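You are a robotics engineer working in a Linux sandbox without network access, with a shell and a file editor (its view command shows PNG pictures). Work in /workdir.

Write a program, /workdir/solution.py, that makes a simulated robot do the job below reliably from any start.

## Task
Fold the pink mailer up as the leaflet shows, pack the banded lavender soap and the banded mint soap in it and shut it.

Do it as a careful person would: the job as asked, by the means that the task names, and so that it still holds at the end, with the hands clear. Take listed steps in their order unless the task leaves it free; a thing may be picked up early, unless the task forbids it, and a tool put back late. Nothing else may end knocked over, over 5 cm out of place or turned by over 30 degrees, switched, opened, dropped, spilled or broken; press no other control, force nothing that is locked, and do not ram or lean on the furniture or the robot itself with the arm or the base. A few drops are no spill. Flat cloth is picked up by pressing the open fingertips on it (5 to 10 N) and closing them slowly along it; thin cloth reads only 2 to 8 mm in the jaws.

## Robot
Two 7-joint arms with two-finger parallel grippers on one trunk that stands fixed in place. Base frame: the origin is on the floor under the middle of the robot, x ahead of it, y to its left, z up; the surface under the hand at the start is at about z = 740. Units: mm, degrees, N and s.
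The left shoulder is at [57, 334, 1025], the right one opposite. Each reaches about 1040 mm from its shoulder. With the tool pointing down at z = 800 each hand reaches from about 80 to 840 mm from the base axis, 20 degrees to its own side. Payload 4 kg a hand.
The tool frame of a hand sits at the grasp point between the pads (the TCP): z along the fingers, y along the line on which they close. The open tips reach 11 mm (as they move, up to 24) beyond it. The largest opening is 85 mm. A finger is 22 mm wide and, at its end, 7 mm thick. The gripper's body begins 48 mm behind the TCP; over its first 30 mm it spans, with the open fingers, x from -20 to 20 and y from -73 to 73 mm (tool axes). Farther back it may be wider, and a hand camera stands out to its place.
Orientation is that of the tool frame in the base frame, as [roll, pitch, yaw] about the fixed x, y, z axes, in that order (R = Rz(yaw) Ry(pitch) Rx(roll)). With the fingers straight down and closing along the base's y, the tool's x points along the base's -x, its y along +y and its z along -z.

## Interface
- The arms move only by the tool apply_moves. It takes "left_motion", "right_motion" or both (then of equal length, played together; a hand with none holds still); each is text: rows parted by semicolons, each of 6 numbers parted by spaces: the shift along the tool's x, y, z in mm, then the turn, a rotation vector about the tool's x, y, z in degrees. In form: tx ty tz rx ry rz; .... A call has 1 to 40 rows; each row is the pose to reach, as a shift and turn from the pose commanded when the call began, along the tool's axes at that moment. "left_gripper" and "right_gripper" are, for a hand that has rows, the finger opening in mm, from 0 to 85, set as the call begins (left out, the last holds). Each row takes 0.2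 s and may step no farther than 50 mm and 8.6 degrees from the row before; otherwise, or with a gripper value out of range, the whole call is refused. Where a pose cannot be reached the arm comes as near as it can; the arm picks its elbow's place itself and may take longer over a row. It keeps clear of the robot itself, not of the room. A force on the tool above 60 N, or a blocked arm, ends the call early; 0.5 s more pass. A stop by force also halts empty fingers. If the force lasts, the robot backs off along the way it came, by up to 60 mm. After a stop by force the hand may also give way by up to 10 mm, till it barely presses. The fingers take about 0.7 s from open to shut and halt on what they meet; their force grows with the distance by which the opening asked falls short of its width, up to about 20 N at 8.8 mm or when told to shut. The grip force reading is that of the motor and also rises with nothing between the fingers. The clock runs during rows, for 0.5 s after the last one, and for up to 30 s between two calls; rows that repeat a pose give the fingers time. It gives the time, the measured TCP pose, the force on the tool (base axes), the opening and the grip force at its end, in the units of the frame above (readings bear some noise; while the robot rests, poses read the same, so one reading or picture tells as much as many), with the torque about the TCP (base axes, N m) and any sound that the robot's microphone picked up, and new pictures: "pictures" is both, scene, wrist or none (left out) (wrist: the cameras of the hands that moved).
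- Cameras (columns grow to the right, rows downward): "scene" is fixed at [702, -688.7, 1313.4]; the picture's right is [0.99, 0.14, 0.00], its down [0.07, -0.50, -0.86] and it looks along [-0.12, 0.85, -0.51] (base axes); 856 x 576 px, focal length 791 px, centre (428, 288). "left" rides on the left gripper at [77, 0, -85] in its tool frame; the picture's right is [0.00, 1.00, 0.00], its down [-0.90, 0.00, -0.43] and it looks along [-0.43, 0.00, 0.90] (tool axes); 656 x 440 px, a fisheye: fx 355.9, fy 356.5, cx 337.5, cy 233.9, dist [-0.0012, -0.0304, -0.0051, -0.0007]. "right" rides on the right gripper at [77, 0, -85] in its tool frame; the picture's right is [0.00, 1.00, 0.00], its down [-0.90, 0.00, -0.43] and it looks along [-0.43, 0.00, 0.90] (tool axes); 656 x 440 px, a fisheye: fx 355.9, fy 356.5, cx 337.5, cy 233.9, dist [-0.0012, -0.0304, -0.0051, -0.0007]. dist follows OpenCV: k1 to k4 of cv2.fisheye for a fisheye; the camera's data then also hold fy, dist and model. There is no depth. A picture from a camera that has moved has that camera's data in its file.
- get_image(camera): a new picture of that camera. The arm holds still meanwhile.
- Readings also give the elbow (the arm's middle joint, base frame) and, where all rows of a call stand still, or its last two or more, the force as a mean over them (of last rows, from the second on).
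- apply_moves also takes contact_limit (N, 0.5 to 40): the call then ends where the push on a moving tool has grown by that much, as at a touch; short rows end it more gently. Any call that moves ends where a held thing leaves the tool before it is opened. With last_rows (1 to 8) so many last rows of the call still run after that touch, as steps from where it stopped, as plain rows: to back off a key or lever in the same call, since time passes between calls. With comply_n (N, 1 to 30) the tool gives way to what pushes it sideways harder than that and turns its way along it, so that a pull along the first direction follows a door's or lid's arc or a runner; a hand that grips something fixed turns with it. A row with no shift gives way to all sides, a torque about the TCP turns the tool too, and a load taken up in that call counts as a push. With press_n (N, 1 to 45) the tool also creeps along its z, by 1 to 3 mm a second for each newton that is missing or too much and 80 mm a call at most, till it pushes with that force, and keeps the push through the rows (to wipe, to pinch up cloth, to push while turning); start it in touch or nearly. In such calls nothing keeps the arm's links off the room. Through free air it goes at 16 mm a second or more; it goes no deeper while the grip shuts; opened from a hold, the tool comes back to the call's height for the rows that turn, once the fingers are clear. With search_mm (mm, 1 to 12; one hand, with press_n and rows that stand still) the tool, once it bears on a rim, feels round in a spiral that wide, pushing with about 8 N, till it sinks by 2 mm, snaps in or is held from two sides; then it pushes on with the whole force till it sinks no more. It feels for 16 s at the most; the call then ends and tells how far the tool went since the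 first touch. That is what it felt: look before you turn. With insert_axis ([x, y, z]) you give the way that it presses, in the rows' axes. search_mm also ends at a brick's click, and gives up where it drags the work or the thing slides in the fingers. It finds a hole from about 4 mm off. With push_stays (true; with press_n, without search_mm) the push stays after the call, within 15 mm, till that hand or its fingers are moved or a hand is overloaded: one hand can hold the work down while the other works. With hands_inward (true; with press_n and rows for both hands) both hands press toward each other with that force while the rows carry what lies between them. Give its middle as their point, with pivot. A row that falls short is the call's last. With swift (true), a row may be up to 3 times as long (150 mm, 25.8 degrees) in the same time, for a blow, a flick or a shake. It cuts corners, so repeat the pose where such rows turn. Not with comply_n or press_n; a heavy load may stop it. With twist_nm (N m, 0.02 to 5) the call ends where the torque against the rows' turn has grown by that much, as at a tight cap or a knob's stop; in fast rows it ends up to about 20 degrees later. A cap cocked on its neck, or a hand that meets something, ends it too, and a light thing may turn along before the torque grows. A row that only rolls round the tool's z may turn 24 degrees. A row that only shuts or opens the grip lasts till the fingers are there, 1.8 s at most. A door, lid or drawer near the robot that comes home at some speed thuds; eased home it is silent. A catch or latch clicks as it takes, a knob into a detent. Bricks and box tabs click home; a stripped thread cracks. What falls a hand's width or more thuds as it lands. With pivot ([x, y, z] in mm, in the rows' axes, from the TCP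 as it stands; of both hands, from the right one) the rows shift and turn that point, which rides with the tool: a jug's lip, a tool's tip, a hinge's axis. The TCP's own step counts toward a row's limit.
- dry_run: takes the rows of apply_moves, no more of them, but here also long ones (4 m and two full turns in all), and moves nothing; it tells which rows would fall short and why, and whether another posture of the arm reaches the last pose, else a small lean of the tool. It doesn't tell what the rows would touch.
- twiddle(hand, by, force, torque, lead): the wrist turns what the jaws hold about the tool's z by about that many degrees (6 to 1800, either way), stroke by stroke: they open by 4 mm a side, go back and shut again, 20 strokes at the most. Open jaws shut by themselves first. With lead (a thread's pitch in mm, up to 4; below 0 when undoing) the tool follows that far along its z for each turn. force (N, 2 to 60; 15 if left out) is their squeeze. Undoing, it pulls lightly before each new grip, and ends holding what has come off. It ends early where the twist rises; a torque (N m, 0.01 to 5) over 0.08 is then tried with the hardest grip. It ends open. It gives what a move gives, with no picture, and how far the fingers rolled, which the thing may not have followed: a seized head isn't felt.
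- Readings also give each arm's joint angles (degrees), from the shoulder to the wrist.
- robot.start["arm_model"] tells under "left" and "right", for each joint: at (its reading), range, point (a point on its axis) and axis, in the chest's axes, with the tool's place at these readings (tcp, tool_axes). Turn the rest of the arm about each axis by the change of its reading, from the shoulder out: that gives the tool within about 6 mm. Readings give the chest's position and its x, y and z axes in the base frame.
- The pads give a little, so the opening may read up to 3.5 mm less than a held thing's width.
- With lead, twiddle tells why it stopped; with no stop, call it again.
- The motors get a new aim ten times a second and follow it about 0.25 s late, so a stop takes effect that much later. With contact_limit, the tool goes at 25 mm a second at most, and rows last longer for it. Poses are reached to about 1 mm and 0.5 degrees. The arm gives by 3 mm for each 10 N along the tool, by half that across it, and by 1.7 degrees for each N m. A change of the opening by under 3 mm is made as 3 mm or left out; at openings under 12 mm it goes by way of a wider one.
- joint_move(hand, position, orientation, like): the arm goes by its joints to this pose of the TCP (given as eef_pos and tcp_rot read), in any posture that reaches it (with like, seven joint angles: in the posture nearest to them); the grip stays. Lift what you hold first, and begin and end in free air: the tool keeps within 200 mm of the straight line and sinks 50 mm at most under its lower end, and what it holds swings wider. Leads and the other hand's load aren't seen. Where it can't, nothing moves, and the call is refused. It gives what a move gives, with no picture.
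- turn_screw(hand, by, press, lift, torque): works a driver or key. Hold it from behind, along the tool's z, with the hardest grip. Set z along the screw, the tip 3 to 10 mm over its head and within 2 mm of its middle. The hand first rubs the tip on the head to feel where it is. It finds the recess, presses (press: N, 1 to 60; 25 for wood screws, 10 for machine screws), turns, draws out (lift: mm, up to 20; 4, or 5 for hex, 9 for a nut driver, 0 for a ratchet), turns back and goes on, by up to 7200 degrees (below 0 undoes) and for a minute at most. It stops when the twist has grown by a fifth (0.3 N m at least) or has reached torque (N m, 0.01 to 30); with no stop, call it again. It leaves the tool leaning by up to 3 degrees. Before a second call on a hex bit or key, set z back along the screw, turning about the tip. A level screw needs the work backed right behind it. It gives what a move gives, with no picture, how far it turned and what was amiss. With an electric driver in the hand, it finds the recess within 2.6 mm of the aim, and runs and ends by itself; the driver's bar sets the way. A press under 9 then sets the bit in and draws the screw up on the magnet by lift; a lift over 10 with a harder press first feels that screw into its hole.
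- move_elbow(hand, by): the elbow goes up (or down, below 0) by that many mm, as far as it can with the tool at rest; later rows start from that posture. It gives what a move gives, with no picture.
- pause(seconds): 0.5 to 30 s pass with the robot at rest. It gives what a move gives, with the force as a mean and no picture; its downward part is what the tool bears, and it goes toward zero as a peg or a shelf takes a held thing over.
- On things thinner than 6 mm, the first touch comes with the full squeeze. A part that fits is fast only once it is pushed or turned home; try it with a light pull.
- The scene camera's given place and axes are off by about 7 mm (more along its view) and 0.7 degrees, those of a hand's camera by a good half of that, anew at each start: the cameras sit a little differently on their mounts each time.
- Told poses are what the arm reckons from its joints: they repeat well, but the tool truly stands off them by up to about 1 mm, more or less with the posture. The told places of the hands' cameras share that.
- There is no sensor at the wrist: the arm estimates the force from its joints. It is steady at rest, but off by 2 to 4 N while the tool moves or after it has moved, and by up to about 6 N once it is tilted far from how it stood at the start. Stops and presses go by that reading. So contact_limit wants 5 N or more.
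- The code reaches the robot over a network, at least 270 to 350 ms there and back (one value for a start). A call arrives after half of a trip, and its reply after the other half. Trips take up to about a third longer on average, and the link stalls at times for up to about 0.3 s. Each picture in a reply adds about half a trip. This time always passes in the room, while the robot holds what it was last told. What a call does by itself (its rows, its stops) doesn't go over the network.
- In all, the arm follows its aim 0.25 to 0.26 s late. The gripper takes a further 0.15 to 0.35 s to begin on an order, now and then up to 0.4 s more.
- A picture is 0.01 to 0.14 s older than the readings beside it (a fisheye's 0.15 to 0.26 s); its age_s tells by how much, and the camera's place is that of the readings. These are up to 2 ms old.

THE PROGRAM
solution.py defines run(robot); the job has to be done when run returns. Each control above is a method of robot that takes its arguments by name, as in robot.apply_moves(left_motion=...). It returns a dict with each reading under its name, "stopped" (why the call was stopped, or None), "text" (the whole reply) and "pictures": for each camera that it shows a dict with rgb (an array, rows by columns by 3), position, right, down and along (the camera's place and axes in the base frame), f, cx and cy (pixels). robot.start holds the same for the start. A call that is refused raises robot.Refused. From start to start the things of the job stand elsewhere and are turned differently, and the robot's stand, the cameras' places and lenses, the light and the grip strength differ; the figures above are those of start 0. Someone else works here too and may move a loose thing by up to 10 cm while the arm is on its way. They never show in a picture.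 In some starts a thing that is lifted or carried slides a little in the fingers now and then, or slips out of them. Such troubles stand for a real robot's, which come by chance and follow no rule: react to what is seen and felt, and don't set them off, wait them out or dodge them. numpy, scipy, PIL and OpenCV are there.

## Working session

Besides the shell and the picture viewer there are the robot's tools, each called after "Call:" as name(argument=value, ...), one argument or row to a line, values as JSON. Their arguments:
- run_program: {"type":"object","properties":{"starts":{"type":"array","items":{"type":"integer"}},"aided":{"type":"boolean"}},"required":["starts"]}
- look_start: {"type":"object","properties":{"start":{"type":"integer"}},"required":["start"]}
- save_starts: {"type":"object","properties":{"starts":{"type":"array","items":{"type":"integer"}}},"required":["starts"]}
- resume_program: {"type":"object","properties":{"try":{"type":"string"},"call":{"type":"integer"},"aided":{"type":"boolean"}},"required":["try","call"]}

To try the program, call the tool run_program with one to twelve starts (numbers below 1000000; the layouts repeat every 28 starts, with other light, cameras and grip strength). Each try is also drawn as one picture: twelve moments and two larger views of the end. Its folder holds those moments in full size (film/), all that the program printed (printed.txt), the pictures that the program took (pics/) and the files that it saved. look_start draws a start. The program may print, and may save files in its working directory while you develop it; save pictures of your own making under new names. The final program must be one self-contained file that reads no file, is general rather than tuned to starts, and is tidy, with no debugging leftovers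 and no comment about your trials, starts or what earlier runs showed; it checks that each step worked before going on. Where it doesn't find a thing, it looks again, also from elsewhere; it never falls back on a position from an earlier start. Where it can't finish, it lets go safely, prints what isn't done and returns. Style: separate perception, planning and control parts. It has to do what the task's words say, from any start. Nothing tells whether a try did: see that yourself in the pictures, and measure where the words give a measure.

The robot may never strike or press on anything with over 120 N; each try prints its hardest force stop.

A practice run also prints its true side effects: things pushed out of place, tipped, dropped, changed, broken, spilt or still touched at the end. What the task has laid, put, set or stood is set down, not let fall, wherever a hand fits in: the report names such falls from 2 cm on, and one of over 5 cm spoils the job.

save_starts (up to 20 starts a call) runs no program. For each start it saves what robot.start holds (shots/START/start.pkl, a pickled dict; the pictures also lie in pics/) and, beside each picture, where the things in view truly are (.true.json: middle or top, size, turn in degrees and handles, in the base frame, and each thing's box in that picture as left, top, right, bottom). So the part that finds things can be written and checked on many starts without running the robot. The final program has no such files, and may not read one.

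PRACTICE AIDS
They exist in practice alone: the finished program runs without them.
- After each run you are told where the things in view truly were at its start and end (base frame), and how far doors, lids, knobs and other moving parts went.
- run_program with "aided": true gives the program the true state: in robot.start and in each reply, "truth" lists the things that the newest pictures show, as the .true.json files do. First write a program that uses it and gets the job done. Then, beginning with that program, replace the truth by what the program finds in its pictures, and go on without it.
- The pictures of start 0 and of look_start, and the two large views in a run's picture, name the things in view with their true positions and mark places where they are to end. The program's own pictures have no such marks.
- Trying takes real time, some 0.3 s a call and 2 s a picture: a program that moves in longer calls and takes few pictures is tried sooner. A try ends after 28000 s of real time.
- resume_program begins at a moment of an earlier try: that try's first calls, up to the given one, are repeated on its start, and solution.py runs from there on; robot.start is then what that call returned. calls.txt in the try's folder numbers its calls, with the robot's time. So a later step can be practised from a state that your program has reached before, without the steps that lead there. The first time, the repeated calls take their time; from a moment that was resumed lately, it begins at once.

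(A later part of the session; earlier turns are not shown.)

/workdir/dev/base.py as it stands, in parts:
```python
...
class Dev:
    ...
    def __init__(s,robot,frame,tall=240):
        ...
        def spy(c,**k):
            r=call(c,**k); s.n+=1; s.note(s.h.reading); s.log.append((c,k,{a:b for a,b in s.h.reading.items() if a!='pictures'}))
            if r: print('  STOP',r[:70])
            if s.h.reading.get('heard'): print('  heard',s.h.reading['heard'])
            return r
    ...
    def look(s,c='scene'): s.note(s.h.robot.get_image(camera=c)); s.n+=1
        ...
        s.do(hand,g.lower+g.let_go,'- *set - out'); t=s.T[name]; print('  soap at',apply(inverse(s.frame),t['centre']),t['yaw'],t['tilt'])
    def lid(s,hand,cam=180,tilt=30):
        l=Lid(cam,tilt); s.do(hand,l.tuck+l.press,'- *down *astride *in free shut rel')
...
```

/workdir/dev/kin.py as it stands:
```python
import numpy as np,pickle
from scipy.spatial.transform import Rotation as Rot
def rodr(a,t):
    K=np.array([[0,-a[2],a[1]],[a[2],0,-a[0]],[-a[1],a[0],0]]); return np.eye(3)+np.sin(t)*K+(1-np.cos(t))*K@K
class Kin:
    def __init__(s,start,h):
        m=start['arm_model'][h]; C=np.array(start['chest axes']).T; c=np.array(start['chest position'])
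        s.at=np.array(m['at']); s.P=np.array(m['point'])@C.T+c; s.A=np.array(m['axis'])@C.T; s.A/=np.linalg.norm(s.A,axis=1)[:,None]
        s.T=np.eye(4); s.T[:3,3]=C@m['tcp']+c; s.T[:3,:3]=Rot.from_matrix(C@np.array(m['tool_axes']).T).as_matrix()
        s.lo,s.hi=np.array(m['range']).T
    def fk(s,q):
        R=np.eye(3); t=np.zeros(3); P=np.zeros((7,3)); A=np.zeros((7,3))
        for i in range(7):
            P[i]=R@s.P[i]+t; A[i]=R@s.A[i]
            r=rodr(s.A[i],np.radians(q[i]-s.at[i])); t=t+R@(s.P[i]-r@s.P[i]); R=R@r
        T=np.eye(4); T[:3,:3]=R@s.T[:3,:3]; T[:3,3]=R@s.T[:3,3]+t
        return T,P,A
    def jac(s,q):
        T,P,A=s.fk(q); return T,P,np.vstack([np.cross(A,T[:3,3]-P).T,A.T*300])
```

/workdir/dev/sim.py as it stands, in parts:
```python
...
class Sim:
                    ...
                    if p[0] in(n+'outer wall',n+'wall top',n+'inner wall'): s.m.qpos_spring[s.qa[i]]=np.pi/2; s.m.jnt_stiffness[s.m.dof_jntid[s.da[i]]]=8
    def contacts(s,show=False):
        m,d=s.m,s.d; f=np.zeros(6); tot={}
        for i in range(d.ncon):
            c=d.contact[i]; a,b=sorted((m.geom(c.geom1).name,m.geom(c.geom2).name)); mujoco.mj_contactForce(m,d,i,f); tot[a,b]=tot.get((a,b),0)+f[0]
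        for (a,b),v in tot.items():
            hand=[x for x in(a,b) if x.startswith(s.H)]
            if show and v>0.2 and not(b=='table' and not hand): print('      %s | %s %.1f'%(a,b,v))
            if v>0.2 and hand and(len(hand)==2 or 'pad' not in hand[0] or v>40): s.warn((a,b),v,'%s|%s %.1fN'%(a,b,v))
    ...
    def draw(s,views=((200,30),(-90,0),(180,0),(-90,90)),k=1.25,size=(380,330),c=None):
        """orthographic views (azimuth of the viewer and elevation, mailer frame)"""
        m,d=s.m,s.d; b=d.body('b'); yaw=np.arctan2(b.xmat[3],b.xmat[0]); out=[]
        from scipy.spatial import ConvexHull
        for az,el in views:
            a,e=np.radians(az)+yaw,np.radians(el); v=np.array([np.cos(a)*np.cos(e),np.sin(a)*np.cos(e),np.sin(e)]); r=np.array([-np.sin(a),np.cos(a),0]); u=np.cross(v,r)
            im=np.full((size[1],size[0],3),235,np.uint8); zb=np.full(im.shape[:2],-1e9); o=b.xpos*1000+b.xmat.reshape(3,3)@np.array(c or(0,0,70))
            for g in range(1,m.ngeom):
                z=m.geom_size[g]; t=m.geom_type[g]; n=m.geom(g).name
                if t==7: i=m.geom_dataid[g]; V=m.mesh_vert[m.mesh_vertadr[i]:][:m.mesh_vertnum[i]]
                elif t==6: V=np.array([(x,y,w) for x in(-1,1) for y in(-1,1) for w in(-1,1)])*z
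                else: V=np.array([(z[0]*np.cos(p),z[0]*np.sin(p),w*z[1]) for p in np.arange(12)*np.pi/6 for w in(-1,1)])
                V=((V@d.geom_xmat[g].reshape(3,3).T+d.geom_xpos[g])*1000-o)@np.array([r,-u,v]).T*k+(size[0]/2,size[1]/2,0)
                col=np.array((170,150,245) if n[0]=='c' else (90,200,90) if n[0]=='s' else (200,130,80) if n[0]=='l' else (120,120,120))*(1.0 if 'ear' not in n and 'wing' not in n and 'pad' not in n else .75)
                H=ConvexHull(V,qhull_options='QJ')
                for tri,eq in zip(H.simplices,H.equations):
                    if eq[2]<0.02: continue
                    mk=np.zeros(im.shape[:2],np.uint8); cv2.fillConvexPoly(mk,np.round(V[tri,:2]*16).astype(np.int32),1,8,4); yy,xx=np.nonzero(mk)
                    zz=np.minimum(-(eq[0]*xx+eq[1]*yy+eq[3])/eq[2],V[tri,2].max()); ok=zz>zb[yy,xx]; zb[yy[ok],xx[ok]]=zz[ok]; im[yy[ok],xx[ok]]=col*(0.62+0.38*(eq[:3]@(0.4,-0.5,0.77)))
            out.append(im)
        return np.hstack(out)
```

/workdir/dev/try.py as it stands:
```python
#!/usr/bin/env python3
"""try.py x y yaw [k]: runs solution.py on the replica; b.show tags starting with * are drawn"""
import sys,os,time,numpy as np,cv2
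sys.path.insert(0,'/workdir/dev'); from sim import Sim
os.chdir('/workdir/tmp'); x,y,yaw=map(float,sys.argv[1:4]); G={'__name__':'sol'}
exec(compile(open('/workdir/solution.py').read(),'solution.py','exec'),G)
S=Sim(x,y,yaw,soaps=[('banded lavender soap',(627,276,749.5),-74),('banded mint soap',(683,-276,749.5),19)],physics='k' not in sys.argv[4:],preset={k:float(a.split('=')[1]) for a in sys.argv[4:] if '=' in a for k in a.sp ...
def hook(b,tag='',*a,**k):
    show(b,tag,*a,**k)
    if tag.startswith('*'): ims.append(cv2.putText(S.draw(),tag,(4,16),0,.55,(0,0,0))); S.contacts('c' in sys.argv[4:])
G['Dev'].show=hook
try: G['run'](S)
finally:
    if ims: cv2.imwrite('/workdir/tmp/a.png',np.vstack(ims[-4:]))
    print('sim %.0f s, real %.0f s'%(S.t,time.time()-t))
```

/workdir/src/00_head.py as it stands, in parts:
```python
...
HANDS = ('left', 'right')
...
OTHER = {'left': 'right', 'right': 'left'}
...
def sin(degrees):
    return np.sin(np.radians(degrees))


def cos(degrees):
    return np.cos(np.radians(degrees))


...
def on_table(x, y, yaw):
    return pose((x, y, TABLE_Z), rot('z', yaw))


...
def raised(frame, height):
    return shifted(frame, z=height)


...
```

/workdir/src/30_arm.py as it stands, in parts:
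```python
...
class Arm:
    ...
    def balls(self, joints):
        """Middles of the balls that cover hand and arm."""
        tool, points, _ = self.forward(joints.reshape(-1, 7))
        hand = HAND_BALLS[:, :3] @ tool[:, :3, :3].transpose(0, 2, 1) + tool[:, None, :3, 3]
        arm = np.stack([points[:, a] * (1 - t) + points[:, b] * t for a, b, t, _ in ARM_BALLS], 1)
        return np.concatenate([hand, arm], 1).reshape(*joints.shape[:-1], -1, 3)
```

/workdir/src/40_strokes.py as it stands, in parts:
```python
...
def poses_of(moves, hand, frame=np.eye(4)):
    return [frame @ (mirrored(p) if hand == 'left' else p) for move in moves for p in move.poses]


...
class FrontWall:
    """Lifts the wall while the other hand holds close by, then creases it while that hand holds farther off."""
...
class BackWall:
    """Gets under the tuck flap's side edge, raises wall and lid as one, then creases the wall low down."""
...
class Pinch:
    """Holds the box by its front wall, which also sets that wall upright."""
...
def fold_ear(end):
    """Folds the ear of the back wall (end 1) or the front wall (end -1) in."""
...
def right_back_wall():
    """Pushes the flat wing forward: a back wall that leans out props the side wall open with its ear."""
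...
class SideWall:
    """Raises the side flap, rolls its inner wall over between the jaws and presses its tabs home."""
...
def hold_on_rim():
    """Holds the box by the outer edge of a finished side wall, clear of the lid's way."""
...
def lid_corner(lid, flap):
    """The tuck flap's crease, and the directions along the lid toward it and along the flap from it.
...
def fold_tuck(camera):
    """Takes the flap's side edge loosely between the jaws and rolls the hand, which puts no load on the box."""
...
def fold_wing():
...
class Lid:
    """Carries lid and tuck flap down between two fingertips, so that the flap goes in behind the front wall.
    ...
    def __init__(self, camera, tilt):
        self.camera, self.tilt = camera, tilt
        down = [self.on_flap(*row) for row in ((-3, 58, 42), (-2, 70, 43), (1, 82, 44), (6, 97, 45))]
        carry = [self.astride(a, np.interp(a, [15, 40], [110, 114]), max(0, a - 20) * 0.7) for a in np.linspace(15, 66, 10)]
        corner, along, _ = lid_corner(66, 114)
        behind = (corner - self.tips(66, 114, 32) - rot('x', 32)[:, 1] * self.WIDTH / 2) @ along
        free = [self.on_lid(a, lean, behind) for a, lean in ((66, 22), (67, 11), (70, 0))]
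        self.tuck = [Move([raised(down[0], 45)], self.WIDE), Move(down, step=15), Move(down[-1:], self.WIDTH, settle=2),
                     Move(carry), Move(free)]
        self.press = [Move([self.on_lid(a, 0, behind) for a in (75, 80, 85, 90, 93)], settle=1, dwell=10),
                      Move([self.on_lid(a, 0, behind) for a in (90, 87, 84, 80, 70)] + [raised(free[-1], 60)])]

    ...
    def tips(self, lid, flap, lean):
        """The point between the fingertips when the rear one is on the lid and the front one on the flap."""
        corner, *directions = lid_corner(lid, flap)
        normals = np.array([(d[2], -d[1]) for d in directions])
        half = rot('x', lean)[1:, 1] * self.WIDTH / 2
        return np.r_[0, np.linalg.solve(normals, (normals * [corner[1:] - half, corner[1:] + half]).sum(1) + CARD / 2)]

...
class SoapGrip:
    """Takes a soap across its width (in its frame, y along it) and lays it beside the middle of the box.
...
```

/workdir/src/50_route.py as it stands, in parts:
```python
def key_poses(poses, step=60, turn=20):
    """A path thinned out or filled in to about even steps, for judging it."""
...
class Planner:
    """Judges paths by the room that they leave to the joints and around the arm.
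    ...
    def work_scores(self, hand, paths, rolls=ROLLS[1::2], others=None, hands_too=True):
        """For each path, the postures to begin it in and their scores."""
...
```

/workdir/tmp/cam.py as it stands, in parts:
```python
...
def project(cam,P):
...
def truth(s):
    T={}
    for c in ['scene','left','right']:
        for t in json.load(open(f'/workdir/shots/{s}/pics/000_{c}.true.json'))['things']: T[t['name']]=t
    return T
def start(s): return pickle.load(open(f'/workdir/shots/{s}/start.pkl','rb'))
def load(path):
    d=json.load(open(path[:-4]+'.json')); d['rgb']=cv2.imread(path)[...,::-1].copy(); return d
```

```bash
cd /workdir && sed -i 's/for az,el in views:/for az,el in getattr(s,"views",None) or views:/' dev/sim.py && ./m "d=Dev(robot,on_table(514,29,-90)); R=hold_on_rim(); l=Lid(180,30); robot.views=((0,0),(180,0),(-90,0),(-90,90))
    d.hold('right',R); d.do('left',l.tuck[:1]); P=l.tuck[1].poses
    for i,p in enumerate(P[:9]): d.play('left',[Move([p],step=15)],'*p%d'%i if i in (0,3) else 'p')" && timeout 550 python3 dev/try.py 514 29 -90 c FW,BW=149 RFE,LFE,RBE,LBE,RLW,LLW=160 TF=101 ROW,LOW,RWT,LWT,RIW,LIW=90 | grep -v "ear |"
```

```text
  route right 20 1 [  16.   17.    0.   83.  -15.   77. -103.]
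held [5] t=5 R e(-0.1,-0.0,10.9) w40 | 513,29 y-90 t0 BW=85 FW=85 LBE=91 LFE=91 LIW=90 LLW=93 LOW=90 LWT=90 RBE=91 RFE=91 RIW=90 RLW=93 ROW=90 RWT=90 TF=53
  route left 19 1 [  4.  33. -15.  73. -22.  68.  81.]
*p0 [9] t=7 L e(0.0,-0.0,0.0) w70 | 513,29 y-90 t0
      c:right wall top | right:pad1 14.4
      c:right wall top | right:pad-1 14.9
p [11] t=8 L e(0.0,-0.0,-0.0) w70 | 513,29 y-90 t0
p [13] t=9 L e(0.0,-0.0,-0.0) w70 | 513,29 y-90 t0
*p3 [15] t=9 L e(-0.0,0.1,-0.0) w70 | 513,29 y-90 t0
      c:right wall top | right:pad1 14.4
      c:right wall top | right:pad-1 14.9
sim 9 s, real 2 s
```

View /workdir/tmp/a.png

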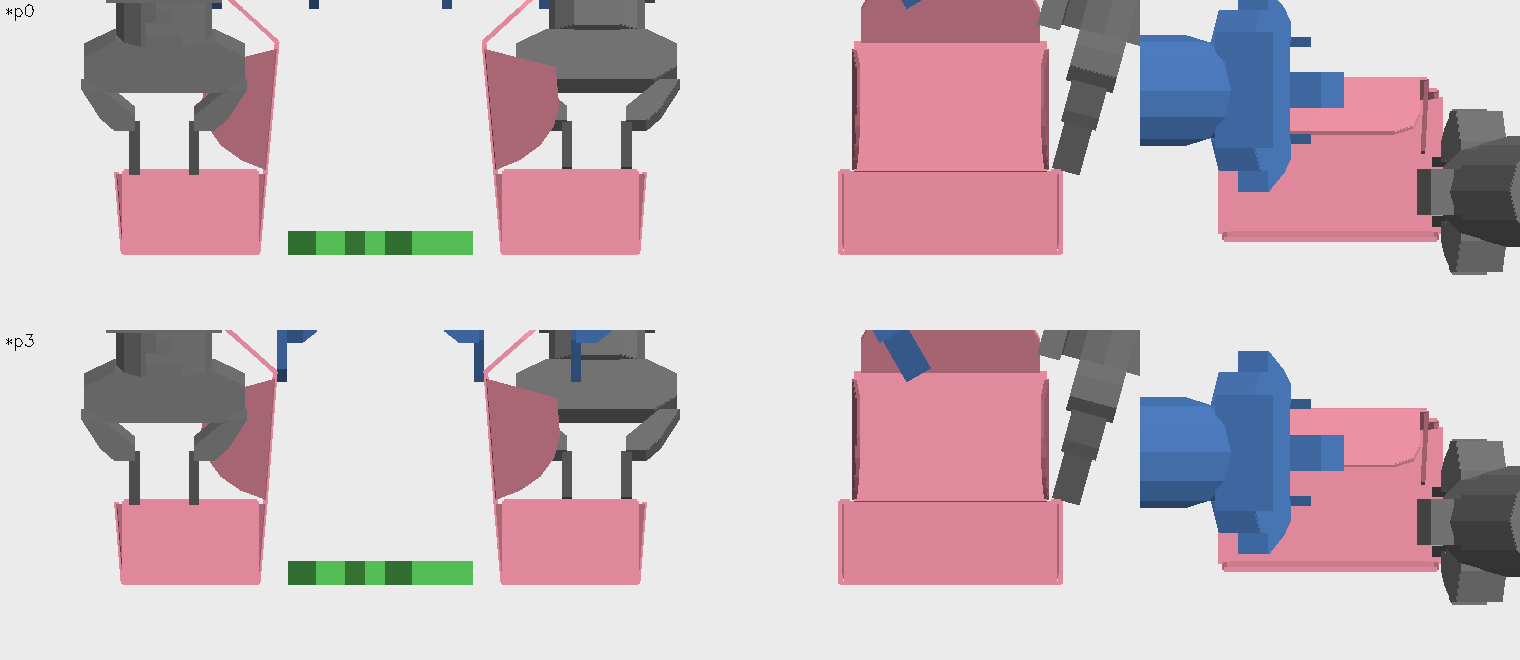

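```bash
cd /workdir && python3 - <<'E'
s=open('src/40_strokes.py').read()
s=s.replace("((-3, 58, 42), (-2, 70, 43), (1, 82, 44), (6, 97, 45))","((-2, 52, 28), (-2, 68, 31), (1, 82, 36), (6, 98, 43))")
open('src/40_strokes.py','w').write(s)
s=open('dev/sim.py').read()
s=s.replace("""    def contacts(s,show=False):""","""        if len(s.latched)==2:
            for i,p in enumerate(s.P):
                if p[0] in('front wall','back wall'): s.m.qpos_spring[s.qa[i]]=np.radians(getattr(s,'bw',89)); s.m.jnt_stiffness[s.m.dof_jntid[s.da[i]]]=6
    def contacts(s,show=False):""")
open('dev/sim.py','w').write(s)
E
for o in "514 29" "517 29" "511 29"; do for tf in 92 110; do echo == $o $tf; ./m "d=Dev(robot,on_table(514,29,-90)); R=hold_on_rim()
    d.hold('right',R); d.lid('left')" && timeout 550 python3 dev/try.py $o -90 FW,BW=149 RFE,LFE,RBE,LBE,RLW,LLW=168 TF=$tf ROW,LOW,RWT,LWT,RIW,LIW=90 2>&1| grep -v "ear |" | tail -n +4 | cut -c1-120; done; done
```

```text
== 514 29 92
*down [10] t=9 L e(0.4,-0.5,2.1) w70 | 515,29 y-89 t0 L=19 TF=79
*astride [12] t=10 L e(0.4,-1.2,2.8) w44 | 515,29 y-89 t0 L=12 TF=103
*in [14] t=13 L e(1.4,-2.5,0.9) w45 | 515,29 y-90 t0 L=69 TF=104
free [16] t=15 L e(0.4,0.2,1.6) w44 | 515,29 y-90 t0 L=70 TF=103
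shut [19] t=27 L e(0.3,-0.3,1.2) w44 | 515,29 y-90 t0 L=93 TF=86
rel [21] t=28 L e(0.0,-0.0,-0.0) w44 | 515,29 y-90 t0 L=88 TF=92
sim 28 s, real 5 s
== 514 29 110
*down [10] t=9 L e(0.3,0.1,1.4) w70 | 515,29 y-89 t0 L=17 TF=85
*astride [12] t=10 L e(0.3,-0.8,2.2) w44 | 515,29 y-89 t0 L=10 TF=105
*in [14] t=13 L e(1.5,-2.7,0.9) w45 | 515,29 y-90 t0 L=72 TF=103
free [16] t=15 L e(0.2,0.3,1.5) w44 | 515,29 y-90 t0 L=71
shut [19] t=27 L e(0.2,-0.3,1.2) w44 | 515,29 y-90 t0 L=93 TF=86
rel [21] t=28 L e(0.0,-0.0,-0.0) w44 | 515,29 y-90 t0 L=85 TF=94
sim 28 s, real 4 s
== 517 29 92
*down [10] t=9 L e(0.4,-0.4,1.9) w70 | 518,29 y-89 t0 L=19 TF=78
*astride [12] t=10 L e(0.4,-1.1,2.6) w44 | 518,29 y-89 t0 L=13 TF=101
*in [14] t=13 L e(0.8,-4.0,1.4) w45 | 520,29 y-91 t0 L=74 TF=87
free [16] t=15 L e(0.5,-0.4,1.4) w44 | 520,29 y-91 t0 L=72 TF=54
shut [19] t=27 L e(0.5,-0.7,6.6) w44 | 520,29 y-91 t0 L=88 TF=38
rel [21] t=28 L e(0.0,-0.0,-0.0) w44 | 520,29 y-91 t0 L=46 TF=54
sim 28 s, real 4 s
== 517 29 110
*down [10] t=9 L e(0.3,0.2,1.3) w70 | 518,29 y-89 t0 L=17 TF=84
*astride [12] t=10 L e(0.3,-0.7,2.0) w44 | 518,29 y-89 t0 L=10 TF=103
*in [14] t=13 L e(1.6,0.6,10.7) w47 | 518,29 y-90 t0 L=59 TF=104
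free [16] t=15 L e(2.2,3.3,9.2) w45 | 518,28 y-90 t0 L=65 TF=74
shut [19] t=27 L e(1.4,-0.6,6.8) w44 | 518,29 y-90 t0 L=88 TF=41
rel [21] t=28 L e(0.0,-0.0,-0.0) w44 | 518,29 y-90 t0 L=46 TF=59
sim 28 s, real 4 s
== 511 29 92
*down [10] t=9 L e(0.4,-0.6,2.4) w70 | 512,29 y-89 t0 L=18 TF=81
*astride [12] t=10 L e(0.4,-1.2,3.0) w44 | 512,29 y-89 t0 L=12 TF=106
*in [14] t=13 L e(0.7,-3.4,0.6) w45 | 513,30 y-91 t0 L=75 TF=103
free [16] t=15 L e(0.0,0.3,1.4) w44 | 513,30 y-91 t0 L=70
shut [19] t=27 L e(-0.1,-0.3,1.2) w44 | 513,30 y-91 t0 L=93 TF=86
rel [21] t=28 L e(0.0,-0.0,-0.0) w44 | 513,30 y-91 t0 L=85 TF=94
sim 28 s, real 4 s
== 511 29 110
*down [10] t=9 L e(0.3,0.0,1.6) w70 | 512,29 y-89 t0 L=16 TF=87
*astride [12] t=10 L e(0.3,-0.9,2.5) w44 | 512,29 y-89 t0 L=9 TF=107
*in [14] t=13 L e(1.1,-3.1,0.8) w45 | 512,29 y-90 t0 L=73
free [16] t=15 L e(0.2,0.2,1.5) w44 | 513,29 y-90 t0 L=70 TF=103
shut [19] t=27 L e(0.1,-0.4,1.2) w44 | 513,29 y-90 t0 L=93 TF=86
rel [21] t=28 L e(0.0,-0.0,-0.0) w44 | 513,29 y-90 t0 L=85 TF=94
sim 28 s, real 4 s
```

```bash
cd /workdir && python3 - <<'E'
s=open('src/40_strokes.py').read()
s=s.replace("np.interp(a, [15, 40], [110, 114])","np.interp(a, [15, 40], [112, 122])").replace("lid_corner(66, 114)","lid_corner(66, 122)").replace("self.tips(66, 114, 32)","self.tips(66, 122, 32)")
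open('src/40_strokes.py','w').write(s)
E
for o in "514 29" "518 29" "510 29"; do for tf in 95; do for w in 158 172; do echo == $o $tf $w; ./m "d=Dev(robot,on_table(514,29,-90)); R=hold_on_rim()
    d.hold('right',R); d.lid('left')" && timeout 550 python3 dev/try.py $o -90 FW,BW=149 RFE,LFE,RBE,LBE,RLW,LLW=$w TF=$tf ROW,LOW,RWT,LWT,RIW,LIW=90 2>&1| grep -v "ear |" | tail -n +5 | grep -v "^sim\|^shut"| cut -c1-120; done; done; done
```

```text
== 514 29 95 158
*astride [12] t=10 L e(0.4,-1.1,2.7) w44 | 515,28 y-89 t0 L=12 TF=104
*in [14] t=13 L e(0.8,-1.6,2.2) w46 | 515,28 y-90 t0 LLW=93 L=66 TF=115
free [16] t=15 L e(0.8,-0.2,2.0) w44 | 515,28 y-90 t0 L=70 TF=103
rel [21] t=28 L e(0.0,-0.0,-0.0) w44 | 515,28 y-90 t0 LLW=94 L=76 RLW=92 TF=100
== 514 29 95 172
*astride [12] t=10 L e(0.4,-1.1,2.7) w44 | 515,29 y-89 t0 L=12 TF=104
*in [14] t=13 L e(0.7,-3.3,0.6) w45 | 516,29 y-90 t0 L=75 TF=111
free [16] t=15 L e(0.3,0.0,1.6) w44 | 516,29 y-90 t0 L=71 TF=103
rel [21] t=28 L e(0.0,-0.0,-0.0) w44 | 516,29 y-90 t0 L=81 TF=97
== 518 29 95 158
*astride [12] t=10 L e(0.5,-1.1,2.4) w44 | 519,28 y-89 t0 L=12 TF=101
*in [14] t=13 L e(1.0,-2.5,1.2) w45 | 519,29 y-90 t0 LLW=94 L=73 TF=106
free [16] t=15 L e(0.2,0.2,1.6) w44 | 519,29 y-90 t0 L=72 TF=102
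rel [21] t=28 L e(0.0,-0.0,-0.0) w44 | 519,29 y-90 t0 LLW=95 L=85 TF=94
== 518 29 95 172
*astride [12] t=10 L e(0.4,-1.1,2.4) w44 | 519,29 y-89 t0 L=12 TF=101
*in [14] t=13 L e(1.5,-2.7,1.2) w45 | 519,29 y-90 t0 L=73 TF=106
free [16] t=15 L e(0.3,0.2,1.6) w44 | 519,29 y-90 t0 L=72 TF=102
rel [21] t=28 L e(0.0,-0.0,-0.0) w44 | 519,29 y-90 t0 L=85 TF=94
== 510 29 95 158
*astride [12] t=10 L e(0.4,-1.2,3.0) w44 | 511,28 y-89 t0 L=11 TF=107
*in [14] t=13 L e(1.0,-1.3,2.5) w46 | 511,28 y-89 t0 L=64 TF=121
free [16] t=15 L e(1.0,-1.6,2.9) w45 | 511,28 y-90 t0 LLW=93 L=68 TF=104
rel [21] t=28 L e(0.0,-0.0,-0.0) w44 | 511,28 y-90 t0 LLW=94 L=75 RLW=92 TF=101
== 510 29 95 172
*astride [12] t=10 L e(0.3,-1.2,3.0) w44 | 511,29 y-89 t0 L=11 TF=107
*in [14] t=13 L e(-0.0,-3.6,0.4) w45 | 514,30 y-92 t0 L=76 TF=113
free [16] t=15 L e(-0.0,0.0,1.5) w44 | 514,30 y-92 t0 L=71 TF=103
rel [21] t=28 L e(0.0,-0.0,-0.0) w44 | 514,30 y-92 t0 L=79 TF=98
```

```bash
cd /workdir && python3 - <<'E'
s=open('dev/base.py').read()
s=s.replace("    def lid(s","""    def sync(s):
        s.look(); m=s.T['pink mailer']; s.frame=on_table(*m['centre'][:2],m['yaw'])
    def lid(s""")
open('dev/base.py','w').write(s)
E
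./m "d=Dev(robot,on_table(514,29,-90)); R=hold_on_rim()
    d.hold('left',R); d.do('right',fold_tuck(0),'- - fork max - - rel'); d.do('right',fold_wing(),'- max rel'); d.free('left',R); d.sync(); d.hold('right',R); d.do('left',fold_wing(),'- max rel'); d.sync(); d.lid('left'); d.free('right',R); d.h.call('pause',seconds=20); d.show('end','left')" && timeout 550 python3 dev/try.py 514 29 -90 FW,BW=149 RFE,LFE,RBE,LBE=155 ROW,LOW,RWT,LWT,RIW,LIW=90 2>&1| tail -4
```

```text
shut [56] t=86 L e(0.7,-0.6,1.5) w44 | 513,29 y-90 t0 L=92 TF=87
rel [58] t=88 L e(0.0,-0.0,-0.0) w44 | 513,29 y-90 t0 L=77 TF=99
end [62] t=110 L e(0.0,-0.0,-0.0) w44 | 513,29 y-90 t0
sim 110 s, real 15 s
```

Call:
resume_program(
  try="031_start22",
  call=199,
  aided=true,
)

```text
start 22: the program ran to its end; ended at 625 s after 65 calls; force stops 0; side effects: none; picture: runs/034_start22/film.png
truly, at the start (base frame, mm): pink mailer middle [391.0, 85.0, 741.0], turned -86.0 degrees; banded lavender soap middle [627.0, 276.0, 749.0], turned -74.0 degrees; pink mailer inside top [395.0, 85.0, 743.0], turned -86.0 degrees; banded mint soap middle [683.0, -276.0, 749.0], turned 19.0 degrees; clamp bar middle [357.0, -620.0, 747.0], turned -89.0 degrees; clamp bar middle [292.0, -620.0, 747.0], turned -91.0 degrees; pink mailer left back ear middle [468.0, 200.0, 741.0], turned to 0.0 degrees (shut 90.0, open 0.0); pink mailer left inner wall middle [376.0, 276.0, 741.0], turned to 0.0 degrees (shut 90.0, open 0.0); pink mailer left wall top middle [379.0, 241.0, 741.0], turned to 0.0 degrees (shut 90.0, open 0.0); pink mailer left outer wall middle [382.0, 205.0, 741.0], turned to -0.0 degrees (shut 90.0, open 0.0); pink mailer left lid wing middle [554.0, 199.0,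 741.0], turned to 0.0 degrees (shut 90.0, open 0.0); long mould wall middle [485.0, -445.0, 761.0], turned 180.0 degrees; mould base middle [500.0, -620.0, 783.0], turned -90.0 degrees; short mould wall middle [365.0, -337.0, 761.0], turned 180.0 degrees; pink mailer back wall middle [478.0, 92.0, 741.0], turned to -0.0 degrees (shut 90.0, open 0.0); long mould wall middle [485.0, -393.0, 761.0], turned 180.0 degrees
truly, at the end (base frame, mm): pink mailer middle [517.0, 30.0, 741.0], turned -91.0 degrees; banded lavender soap middle [512.0, -4.0, 752.0], turned 0.0 degrees; pink mailer inside top [521.0, 30.0, 743.0], turned -91.0 degrees; banded mint soap middle [517.0, 61.0, 752.0], turned -2.0 degrees; pink mailer lid middle [518.0, 30.0, 805.0], turned to 91.1 degrees (shut 90.0, open 0.0); pink mailer left wall top middle [519.0, 115.0, 807.0], turned to 89.9 degrees (shut 90.0, open 0.0); pink mailer right wall top middle [516.0, -55.0, 806.0], turned to 92.8 degrees (shut 90.0, open 0.0); pink mailer left lid wing middle [521.0, 102.0, 782.0], turned to 101.8 degrees (shut 90.0, open 0.0); pink mailer tuck flap middle [466.0, 31.0, 775.0], turned to 88.5 degrees (shut 90.0, open 0.0); pink mailer front wall middle [463.0, 31.0, 774.0], turned to 89.4 degrees (shut 90.0, open 0.0); pink mailer left inner wall middle [519.0, 111.0, 775.0], turned to 89.4 degrees (shut 90.0, open 0.0); pink mailer right outer wall middle [516.0, -58.0, 774.0], turned to 89.6 degrees (shut 90.0, open 0.0); pink mailer left outer wall middle [519.0, 119.0, 774.0], turned to 89.6 degrees (shut 90.0, open 0.0); pink mailer right lid wing middle [518.0, -42.0, 782.0], turned to 101.8 degrees (shut 90.0, open 0.0); pink mailer right inner wall middle [516.0, -51.0, 774.0], turned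 to 86.6 degrees (shut 90.0, open 0.0); pink mailer right back ear middle [546.0, -56.0, 772.0], turned to 89.5 degrees (shut 90.0, open 0.0)
truly, parts that move: pink mailer left back ear turns from 90 (shut) to 0 (open) degrees: 0 at the start, 0 to 89.8 on the way, 89.5 at the end; pink mailer left inner wall turns from 90 (shut) to 0 (open) degrees: 0 at the start, 0 to 89.4 on the way, 89.4 at the end; pink mailer left wall top turns from 90 (shut) to 0 (open) degrees: 0 at the start, 0 to 91.4 on the way, 89.9 at the end; pink mailer left outer wall turns from 90 (shut) to 0 (open) degrees: -0 at the start, -0 to 90.3 on the way, 89.6 at the end; pink mailer left lid wing turns from 90 (shut) to 0 (open) degrees: 0 at the start, -11 to 172 on the way, 101.8 at the end; pink mailer back wall turns from 90 (shut) to 0 (open) degrees: -0 at the start, -0 to 91.2 on the way, 90.5 at the end; pink mailer front wall turns from 90 (shut) to 0 (open) degrees: 89.3 at the start, 89.3 to 89.6 on the way, 89.4 at the end; pink mailer lid turns from 90 (shut) to 0 (open) degrees: -0.6 at the start, -7.5 to 91.2 on the way, 91.1 at the end
  route left 19 1 [ 57.  26.  75.  87. -40.  91. -72.]
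held [5] t=458 L e(1.0,0.4,9.6) w41 | 514,29 y-90 t0 BW=89 FW=89 LBE=90 LFE=90 LIW=88 LLW=1 LOW=90 LWT=91 RIW=86 ROW=90 RWT=93
  route right 15 2 [-39.  58. -45.  89. -56.  72. -52.]
solution.py:839: UserWarning: Gimbal lock detected. Setting third angle to zero since it is not possible to uniquely determine all angles.
  def do(s,hand,moves,tags=''): s.enter(hand,moves); s.play(hand,moves,tags)
fork [12] t=477 R e(0.6,0.4,0.7) w6 | 515,29 y-90 t0
max [15] t=489 R e(0.7,0.6,1.8) w6 | 514,29 y-91 t0 LLW=-11 L=9 RLW=-8 TF=102
rel [19] t=496 R e(-0.3,0.4,0.1) w26 | 514,29 y-91 t0 BW=90 LLW=-3 L=1 RLW=-1 TF=56
  route right 15 1 [-22.  45. -45.  62. -14.  74. -98.]
max [25] t=517 R e(-0.5,-0.3,0.5) w0 | 515,28 y-91 t0 L=-7 RBE=90 RLW=172
rel [27] t=521 R e(-0.2,-0.2,0.4) w0 | 515,28 y-91 t0 BW=89 L=-1 RLW=102
  STOP stopped in row 2 (left hand): the held thing left the tool; the comman
  route right 20 1 [ -14.   22.  -45.   82.    2.   75. -119.]
held [36] t=536 R e(-1.0,0.9,9.0) w41 | 515,28 y-91 t0
  route left 11 1 [ -8.  40.   0.  60. -43.  89. -77.]
max [42] t=555 L e(-0.5,-1.2,0.4) w0 | 515,30 y-90 t0 BW=87 LLW=172 L=-7
rel [44] t=560 L e(0.1,0.1,0.0) w0 | 515,30 y-90 t0 BW=89 LLW=102 L=-1
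  route left 16 1 [-14.  43. -60.  61.  12.  76.  57.]
*down [50] t=575 L e(0.6,0.7,1.4) w71 | 516,30 y-90 t0 BW=91 L=14 TF=86
*astride [52] t=577 L e(-1.4,0.2,1.3) w44 | 516,30 y-90 t0 L=7 TF=108
*in [54] t=580 L e(0.3,-0.5,1.8) w45 | 517,30 y-91 t0 L=65 TF=115
free [56] t=583 L e(0.0,1.4,0.8) w44 | 517,30 y-91 t0 LIW=89 LWT=90 L=68 TF=104
shut [59] t=596 L e(0.2,0.7,0.9) w44 | 517,30 y-91 t0 L=91 TF=88
rel [61] t=600 L e(0.3,0.3,-0.6) w44 | 517,30 y-91 t0
end [65] t=624 L e(0.1,0.6,-0.7) w44 | 517,30 y-91 t0
```

```bash
cd /workdir && cp -r src keep/src_034 && cat > tmp/k4.py <<'E'
import pickle,time,sys
for f in('00_head','05_card','10_hand','30_arm','40_strokes','50_route'): exec(open('/workdir/src/%s.py'%f).read())
np.set_printoptions(precision=0,suppress=True,linewidth=200)
class NoRoom:
    def clearance(s,balls,radii): return np.full(balls.shape[:-2],500.)
S=pickle.load(open('/workdir/shots/22/start.pkl','rb')); P=Planner(S,NoRoom())
def score(h,moves,F):
    p=poses_of(moves,h); p=key_poses([raised(p[0],60)]+p,90,28)
    return P.work_scores(h,F[:,None]@p)[1].max(1)
fw,bw,pi,sw,rim,sg=FrontWall(),BackWall(),Pinch(),SideWall(),hold_on_rim(),SoapGrip(22,90)
hp=lambda o:sum([k.down+k.up for k in o.holds],[])
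ops={'front':(fw.lift+fw.crease,hp(fw)),'back':(bw.lift+bw.crease,hp(bw))}
single={'pinch':pi.close+pi.up,'earB':fold_ear(1),'earF':fold_ear(-1),'side':sw.lift+sw.roll+sw.close+sw.seat,'rim':rim.down,'wing':fold_wing()}
L=[Lid(c,t) for c in(0,180) for t in(10,35)]
either={'nudge':[right_back_wall()],'tuck':[fold_tuck(0),fold_tuck(180)],'lid':[l.tuck+l.press for l in L],'soap':[g.lower+g.let_go for g in(sg,SoapGrip(5,90),SoapGrip(10,-90))]}
def table(places):
    F=np.array([on_table(*p) for p in places]); R={}
    for n,(w,k) in ops.items(): R[n]=np.max([np.minimum(score(h,w,F),score(OTHER[h],k,F)) for h in HANDS],0)
    for n,m in single.items(): R[n]=np.min([score(h,m,F) for h in HANDS],0)
    for n,M in either.items(): R[n]=np.max([score(h,m,F) for h in HANDS for m in M],0)
    return R
if __name__=='__main__':
    xs=np.arange(340,661,40); ys=np.arange(0,-501,-100); ws=np.arange(-150,-44,15)
    places=[(x,y,w) for y in ys for w in ws for x in xs]
    t=time.time(); R=table(places); print(time.time()-t,len(places)); pickle.dump((places,R),open('/workdir/tmp/k4.pkl','wb'))
    names=list(R); A=np.array([R[n] for n in names]).reshape(len(names),len(ys),len(ws),len(xs)); ab='FBpEesrwntlo'
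    print(' '*10,'  '.join('%3d'%x for x in xs))
    for i,y in enumerate(ys):
        for j,w in enumerate(ws):
            f=lambda a,o:' '.join('%3.0f%s'%(a[:,k].min(),ab[o+a[:,k].argmin()]) if a[:,k].min()>-5 else '   .' for k in range(len(xs)))
            if max(A[:3,i,j].min(0).max(),A[2:,i,j].min(0).max())>0: print('%4d %4d '%(y,w),f(A[:3,i,j],0),'|',f(A[2:,i,j],2))
E
python3 tmp/k4.py
```

```text
18.331424951553345 432
           340  380  420  460  500  540  580  620  660
   0 -135     .    .  -3B   3B   9B  16B    .    .    . |    .    .    .    .    .    .    .    .    .
   0 -120     .   5B  12B  18B  24B  31B  17B    .    . |    .    .    .    .    .    .    .    .    .
   0 -105     .  10F  17F  23F  28B   5B    .    .    . |    .    .    .  -3w   3w  10w    .    .    .
   0  -90     .   2F  15F  21F    .    .    .    .    . |    .  -5w   1w   7w  13w  20w  27w  17n    .
   0  -75     .  10F  17F  23F  28B   5B    .    .    . |    .    .    .  -3w   3w  10w    .    .    .
   0  -60     .   5B  12B  18B  24B  31B  17B    .    . |    .    .    .    .    .    .    .    .    .
   0  -45     .    .  -3B   3B   9B  16B    .    .    . |    .    .    .    .    .    .    .    .    .
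-100 -135     .    .  -0B   6B  13B   7B    .    .    . |    .    .    .    .    .    .    .    .    .
-100 -120     .   3F   7F  12F  19F  25F  23B    .    . |    .    .    .    .    .    .    .    .    .
-100 -105     .   5p  11p  18p  25p  18B    .    .    . |    .    .    .  -4w   3w   9w    .    .    .
-100  -90     .   2F  16p  23p  17B    .    .    .    . |    .    .    .   2w   9w  16w  23w  14w    .
-100  -75     .   1F  21F  29p  10B    .    .    .    . |    .    .  -2E   3w   9w  10w    .    .    .
-100  -60   -1F   6B  13B  19B  25B  24B    .    .    . |    .    .    .    .    .    .    .    .    .
-100  -45     .   2B  -2B   4B  10B  17B   4B    .    . |    .    .    .    .    .    .    .    .    .
-200 -135     .    .   0F   6F   4B    .    .    .    . |    .    .    .    .    .    .    .    .    .
-200 -120     .  -4p   3p  10p  17p  18B    .    .    . |    .    .    .    .    .    .    .    .    .
-200 -105     .   0p   7p  15p  22p  21B    .    .    . |    .    .    .    .   0w    .    .    .    .
-200  -90     .   2F  13p  21p  23B    .    .    .    . |    .    .  -4w   3w  10w  17w  18w    .    .
-200  -75     .   1F  20p  13B    .    .    .    .    . |    .  -5E   6s  10s  11s    .    .    .    .
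-200  -60     .   6F  17B  22B  22B    .    .    .    . |    .    .    .  -2t    .    .    .    .    .
-200  -45   -4F   2B   5B  11B  16B  23B   2B    .    . |    .    .    .    .    .    .    .    .    .
-300 -120     .  -3p   4p  11p    .    .    .    .    . |    .    .    .    .    .    .    .    .    .
-300 -105     .   3p  10p  17p  10F   0B    .    .    . |    .    .    .  -1w  -3w    .    .    .    .
-300  -90     .   2F  16p  19F   2B    .    .    .    . |  -4w   0w   5w  11E  11E   8w    .    .    .
-300  -75     .   1F  16B    .    .    .    .    .    . |    .   7e  10s   6w    .    .    .    .    .
-300  -60     .   6F  11F   9B    .    .    .    .    . |    .    .  -2w    .    .    .    .    .    .
-300  -45   -0F   6F  13F  20F  25B   9B    .    .    . |    .    .    .    .    .    .    .    .    .
-400 -105     .    .   0F    .    .    .    .    .    . |  -0s   3w   7w    .    .    .    .    .    .
-400  -90     .  -3F   3F    .    .    .    .    .    . |    .  10s   4w  -2w    .    .    .    .    .
-400  -75   -3F   2F    .    .    .    .    .    .    . |    .   3w    .    .    .    .    .    .    .
-400  -60    3F   0B    .    .    .    .    .    .    . |    .    .    .    .    .    .    .    .    .
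-400  -45   10F   8B    .    .    .    .    .    .    . |    .    .    .    .    .    .    .    .    .
```

```bash
cd /workdir && cat > tmp/col.py <<'E'
import sys; sys.path.insert(0,'/workdir/tmp'); from cam import *
ims=[]; rows=[]
for s in range(28):
    S=start(s); T=truth(s); m=T['pink mailer']; a=np.radians(m['yaw']); R=np.array([[np.cos(a),-np.sin(a)],[np.sin(a),np.cos(a)]])
    for c in('scene','left','right'):
        p=S['pictures'][c]; L=np.log(cv2.GaussianBlur(p['rgb'].astype(np.float32),(0,0),1)+4); ch=np.dstack([L[...,0]-L[...,1],L[...,2]-L[...,1]])
        if s in(0,4,6,26) and c!='left':
            ok=p['rgb'].max(2)>25; H=np.histogram2d(ch[ok][:,1],ch[ok][:,0],[220,300],[[-1.2,1.0],[-1.5,1.5]])[0]
            col=np.dstack([np.histogram2d(ch[ok][:,1],ch[ok][:,0],[220,300],[[-1.2,1.0],[-1.5,1.5]],weights=p['rgb'][ok][:,k])[0]/np.maximum(H,1) for k in(2,1,0)])
            col=col/np.maximum(col.max(2,keepdims=True),1)*255*np.clip(np.log1p(H)/5,0,1)[...,None]; im=np.ascontiguousarray(col[::-1].astype(np.uint8))
            for v in np.arange(-1,1.1,.5): cv2.line(im,(int((v+1.5)*100),0),(int((v+1.5)*100),6),(255,255,255)); cv2.line(im,(0,int((1-v)*100)),(6,int((1-v)*100)),(255,255,255))
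            cv2.drawMarker(im,(150,100),(255,255,255),0,7); ims.append(cv2.resize(cv2.putText(im,'%d %s'%(s,c),(8,20),0,.5,(255,255,255)),None,fx=1.5,fy=1.5))
        def med(pts,z,cond):
            uv=project(p,np.c_[pts@R.T+m['centre'][:2],np.full(len(pts),z)]).round().astype(int); h,w=ch.shape[:2]; uv=uv[(uv>=0).all(1)&(uv[:,0]<w)&(uv[:,1]<h)]
            v=ch[uv[:,1],uv[:,0]]; v=v[cond(v)&(p['rgb'][uv[:,1],uv[:,0]].max(1)>40)]; return np.median(v,0) if len(v)>30 else np.full(2,np.nan)
        rg=np.random.default_rng(0)
        rows.append([s,*med(rg.uniform((-70,-100),(70,260),(600,2)),743,lambda v:v[:,0]>.25),*med(np.r_[rg.uniform((150,70),(260,220),(300,2)),rg.uniform((-260,70),(-150,220),(300,2))],740,lambda v:v[:,0]<.03)])
cv2.imwrite('/workdir/tmp/a.png',np.vstack([np.hstack(ims[i:i+4]) for i in(0,4)]))
r=np.array(rows); np.set_printoptions(precision=2,suppress=True)
for n,v in(('pink',r[:,1:3]),('table',r[:,3:5]),('diff',r[:,1:3]-r[:,3:5])): print(n,np.nanmin(v,0),np.nanmedian(v,0),np.nanmax(v,0),np.isnan(v[:,0]).sum())
E
python3 tmp/col.py
```

```text
pink [ 0.26 -0.12] [ 0.33 -0.03] [0.49 0.05] 0
table [-0.19 -0.28] [-0.11 -0.2 ] [-0.04 -0.12] 1
diff [0.37 0.15] [0.45 0.17] [0.47 0.18] 1
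```

View /workdir/tmp/a.png

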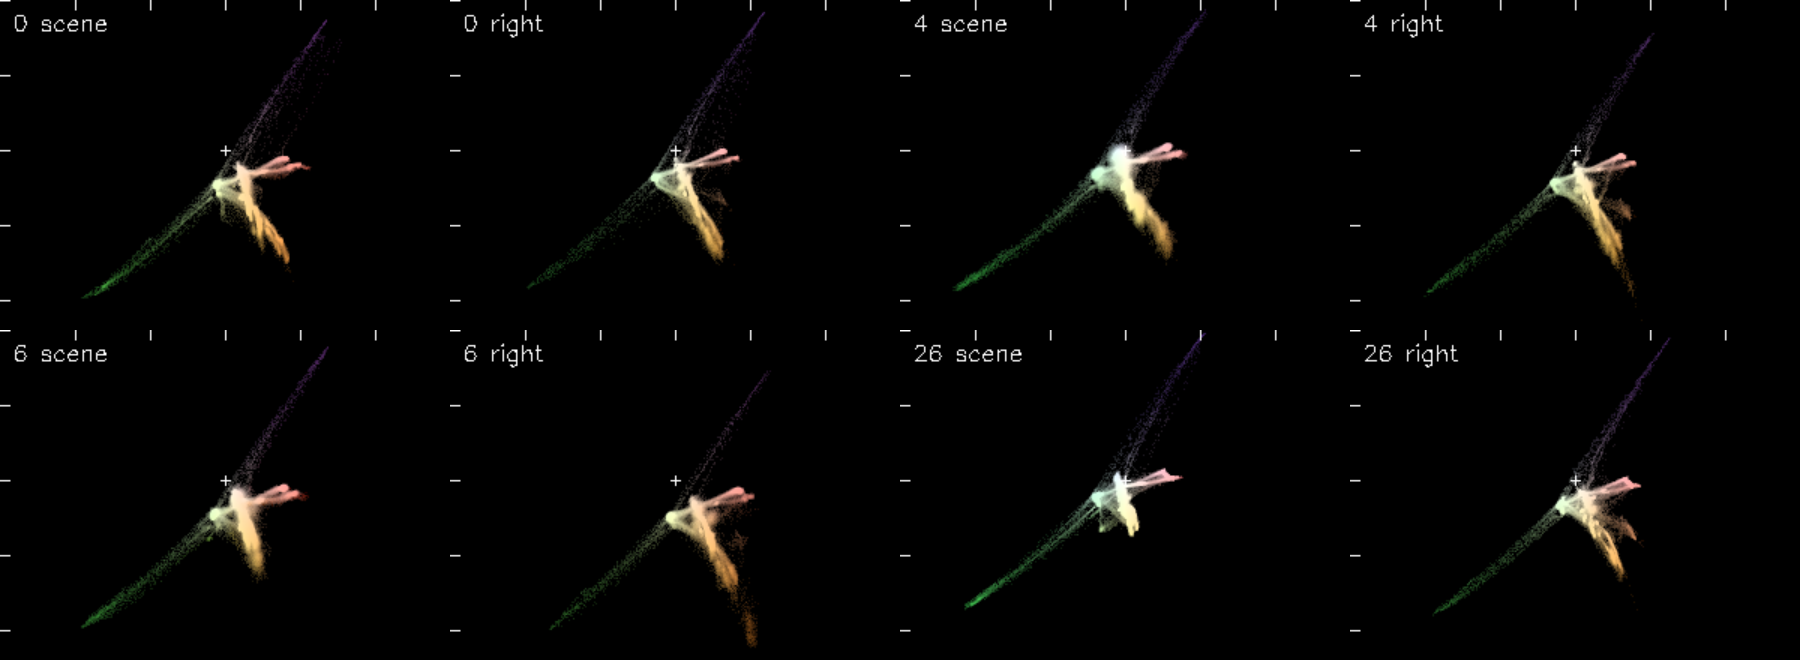

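Call:
save_starts(
  starts=[100,101,102,103,104,105,106,107,108,109,110,111,112,113,114,115,116,117,118,119],
)

```text
shots/100: start.pkl, pics/000_scene.true.json, pics/000_right.true.json, pics/000_left.true.json
shots/101: start.pkl, pics/000_scene.true.json, pics/000_right.true.json, pics/000_left.true.json
shots/102: start.pkl, pics/000_scene.true.json, pics/000_right.true.json, pics/000_left.true.json
shots/103: start.pkl, pics/000_scene.true.json, pics/000_right.true.json, pics/000_left.true.json
shots/104: start.pkl, pics/000_scene.true.json, pics/000_right.true.json, pics/000_left.true.json
shots/105: start.pkl, pics/000_scene.true.json, pics/000_right.true.json, pics/000_left.true.json
shots/106: start.pkl, pics/000_scene.true.json, pics/000_right.true.json, pics/000_left.true.json
shots/107: start.pkl, pics/000_scene.true.json, pics/000_right.true.json, pics/000_left.true.json
shots/108: start.pkl, pics/000_scene.true.json, pics/000_right.true.json, pics/000_left.true.json
shots/109: start.pkl, pics/000_scene.true.json, pics/000_right.true.json, pics/000_left.true.json
shots/110: start.pkl, pics/000_scene.true.json, pics/000_right.true.json, pics/000_left.true.json
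shots/111: start.pkl, pics/000_scene.true.json, pics/000_right.true.json, pics/000_left.true.json
shots/112: start.pkl, pics/000_scene.true.json, pics/000_right.true.json, pics/000_left.true.json
shots/113: start.pkl, pics/000_scene.true.json, pics/000_right.true.json, pics/000_left.true.json
shots/114: start.pkl, pics/000_scene.true.json, pics/000_right.true.json, pics/000_left.true.json
shots/115: start.pkl, pics/000_scene.true.json, pics/000_right.true.json, pics/000_left.true.json
shots/116: start.pkl, pics/000_scene.true.json, pics/000_right.true.json, pics/000_left.true.json
shots/117: start.pkl, pics/000_scene.true.json, pics/000_right.true.json, pics/000_left.true.json
shots/118: start.pkl, pics/000_scene.true.json, pics/000_right.true.json, pics/000_left.true.json
shots/119: start.pkl, pics/000_scene.true.json, pics/000_right.true.json, pics/000_left.true.json
```

```bash
cd /workdir && python3 - <<'E'
import sys; sys.path.insert(0,'tmp'); from cam import *
import os,collections
K=collections.Counter(); np.set_printoptions(precision=0,suppress=True,linewidth=200)
for s in sorted(map(int,os.listdir('shots'))):
    S=start(s)
    for c,p in S['pictures'].items(): K[c,tuple(sorted(p)),p.get('model'),p['rgb'].shape]+=1
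    if s>=100 and s<106 or s in(16,17,18,19,20,21):
        T=truth(s); print(s,s%28,np.array(T['pink mailer']['centre'][:2]),T['pink mailer']['yaw'],np.array(S['pictures']['scene']['position']),round(S['pictures']['scene']['f']),round(S['pictures']['left']['f']),np.array(S['chest position']),np.array(S['left_eef_pos']),np.array(S['right_eef_pos']),T['banded mint soap']['size'],T['banded mint soap']['centre'][2])
for k,v in K.items(): print(k,v)
E
```

```text
16 16 [ 624. -133.] -39.0 [  596. -1086.  1574.] 791 356 [  -0.   -0. 1025.] [ 452.   83. 1036.] [ 511. -292. 1031.] [78.0, 50.0, 19.0] 749.0
17 17 [595. -34.] -40.0 [  61.   30. 1451.] 668 356 [   0.   -0. 1025.] [ 508.  194. 1033.] [ 429. -169. 1081.] [78.0, 50.0, 19.0] 749.0
18 18 [570.  -1.] -49.0 [ 770. -606. 1376.] 791 356 [  -0.   -0. 1025.] [505. 201. 993.] [ 503. -206. 1044.] [78.0, 50.0, 19.0] 749.0
19 19 [ 455. -587.] -44.0 [  243. -1135.  1330.] 747 356 [  -0.    0. 1025.] [ 374.  -39. 1005.] [ 472. -586. 1042.] [78.0, 50.0, 19.0] 749.0
20 20 [366. -92.] -62.0 [ 163.  639. 1307.] 791 356 [   0.    0. 1025.] [ 452.   77. 1061.] [ 558. -350.  994.] [78.0, 50.0, 19.0] 749.0
21 21 [558. 363.] 9.0 [1111.   99. 1551.] 726 356 [   0.    0. 1025.] [ 441.  623. 1020.] [ 373.   48. 1015.] [78.0, 50.0, 19.0] 749.0
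100 16 [ 624. -133.] -39.0 [ 774. -799. 1345.] 770 356 [   0.   -0. 1025.] [ 450.   93. 1053.] [ 502. -323. 1001.] [78.0, 50.0, 19.0] 749.0
101 17 [595. -34.] -40.0 [ 120.   -5. 1510.] 666 356 [  -0.    0. 1025.] [ 511.  184. 1034.] [ 513. -180. 1038.] [78.0, 50.0, 19.0] 749.0
102 18 [570.  -1.] -49.0 [ 850. -606. 1319.] 776 356 [  -0.   -0. 1025.] [ 528.  337. 1007.] [ 512. -182. 1005.] [78.0, 50.0, 19.0] 749.0
103 19 [ 455. -587.] -44.0 [ -71.  118. 1894.] 791 356 [  -0.    0. 1025.] [ 375.  -20. 1022.] [ 406. -562.  982.] [78.0, 50.0, 19.0] 749.0
104 20 [366. -92.] -62.0 [ 150. -143. 1710.] 660 356 [  -0.   -0. 1025.] [ 452.   83. 1052.] [ 525. -372. 1016.] [78.0, 50.0, 19.0] 749.0
105 21 [558. 363.] 9.0 [1102.  106. 1537.] 725 356 [   0.    0. 1025.] [ 506.  572. 1003.] [369.  72. 984.] [78.0, 50.0, 19.0] 749.0
('scene', ('age_s', 'along', 'cx', 'cy', 'down', 'f', 'position', 'rgb', 'right'), None, (576, 856, 3)) 48
('right', ('age_s', 'along', 'cx', 'cy', 'dist', 'down', 'f', 'fy', 'model', 'position', 'rgb', 'right'), 'fisheye', (440, 656, 3)) 48
('left', ('age_s', 'along', 'cx', 'cy', 'dist', 'down', 'f', 'fy', 'model', 'position', 'rgb', 'right'), 'fisheye', (440, 656, 3)) 48
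```

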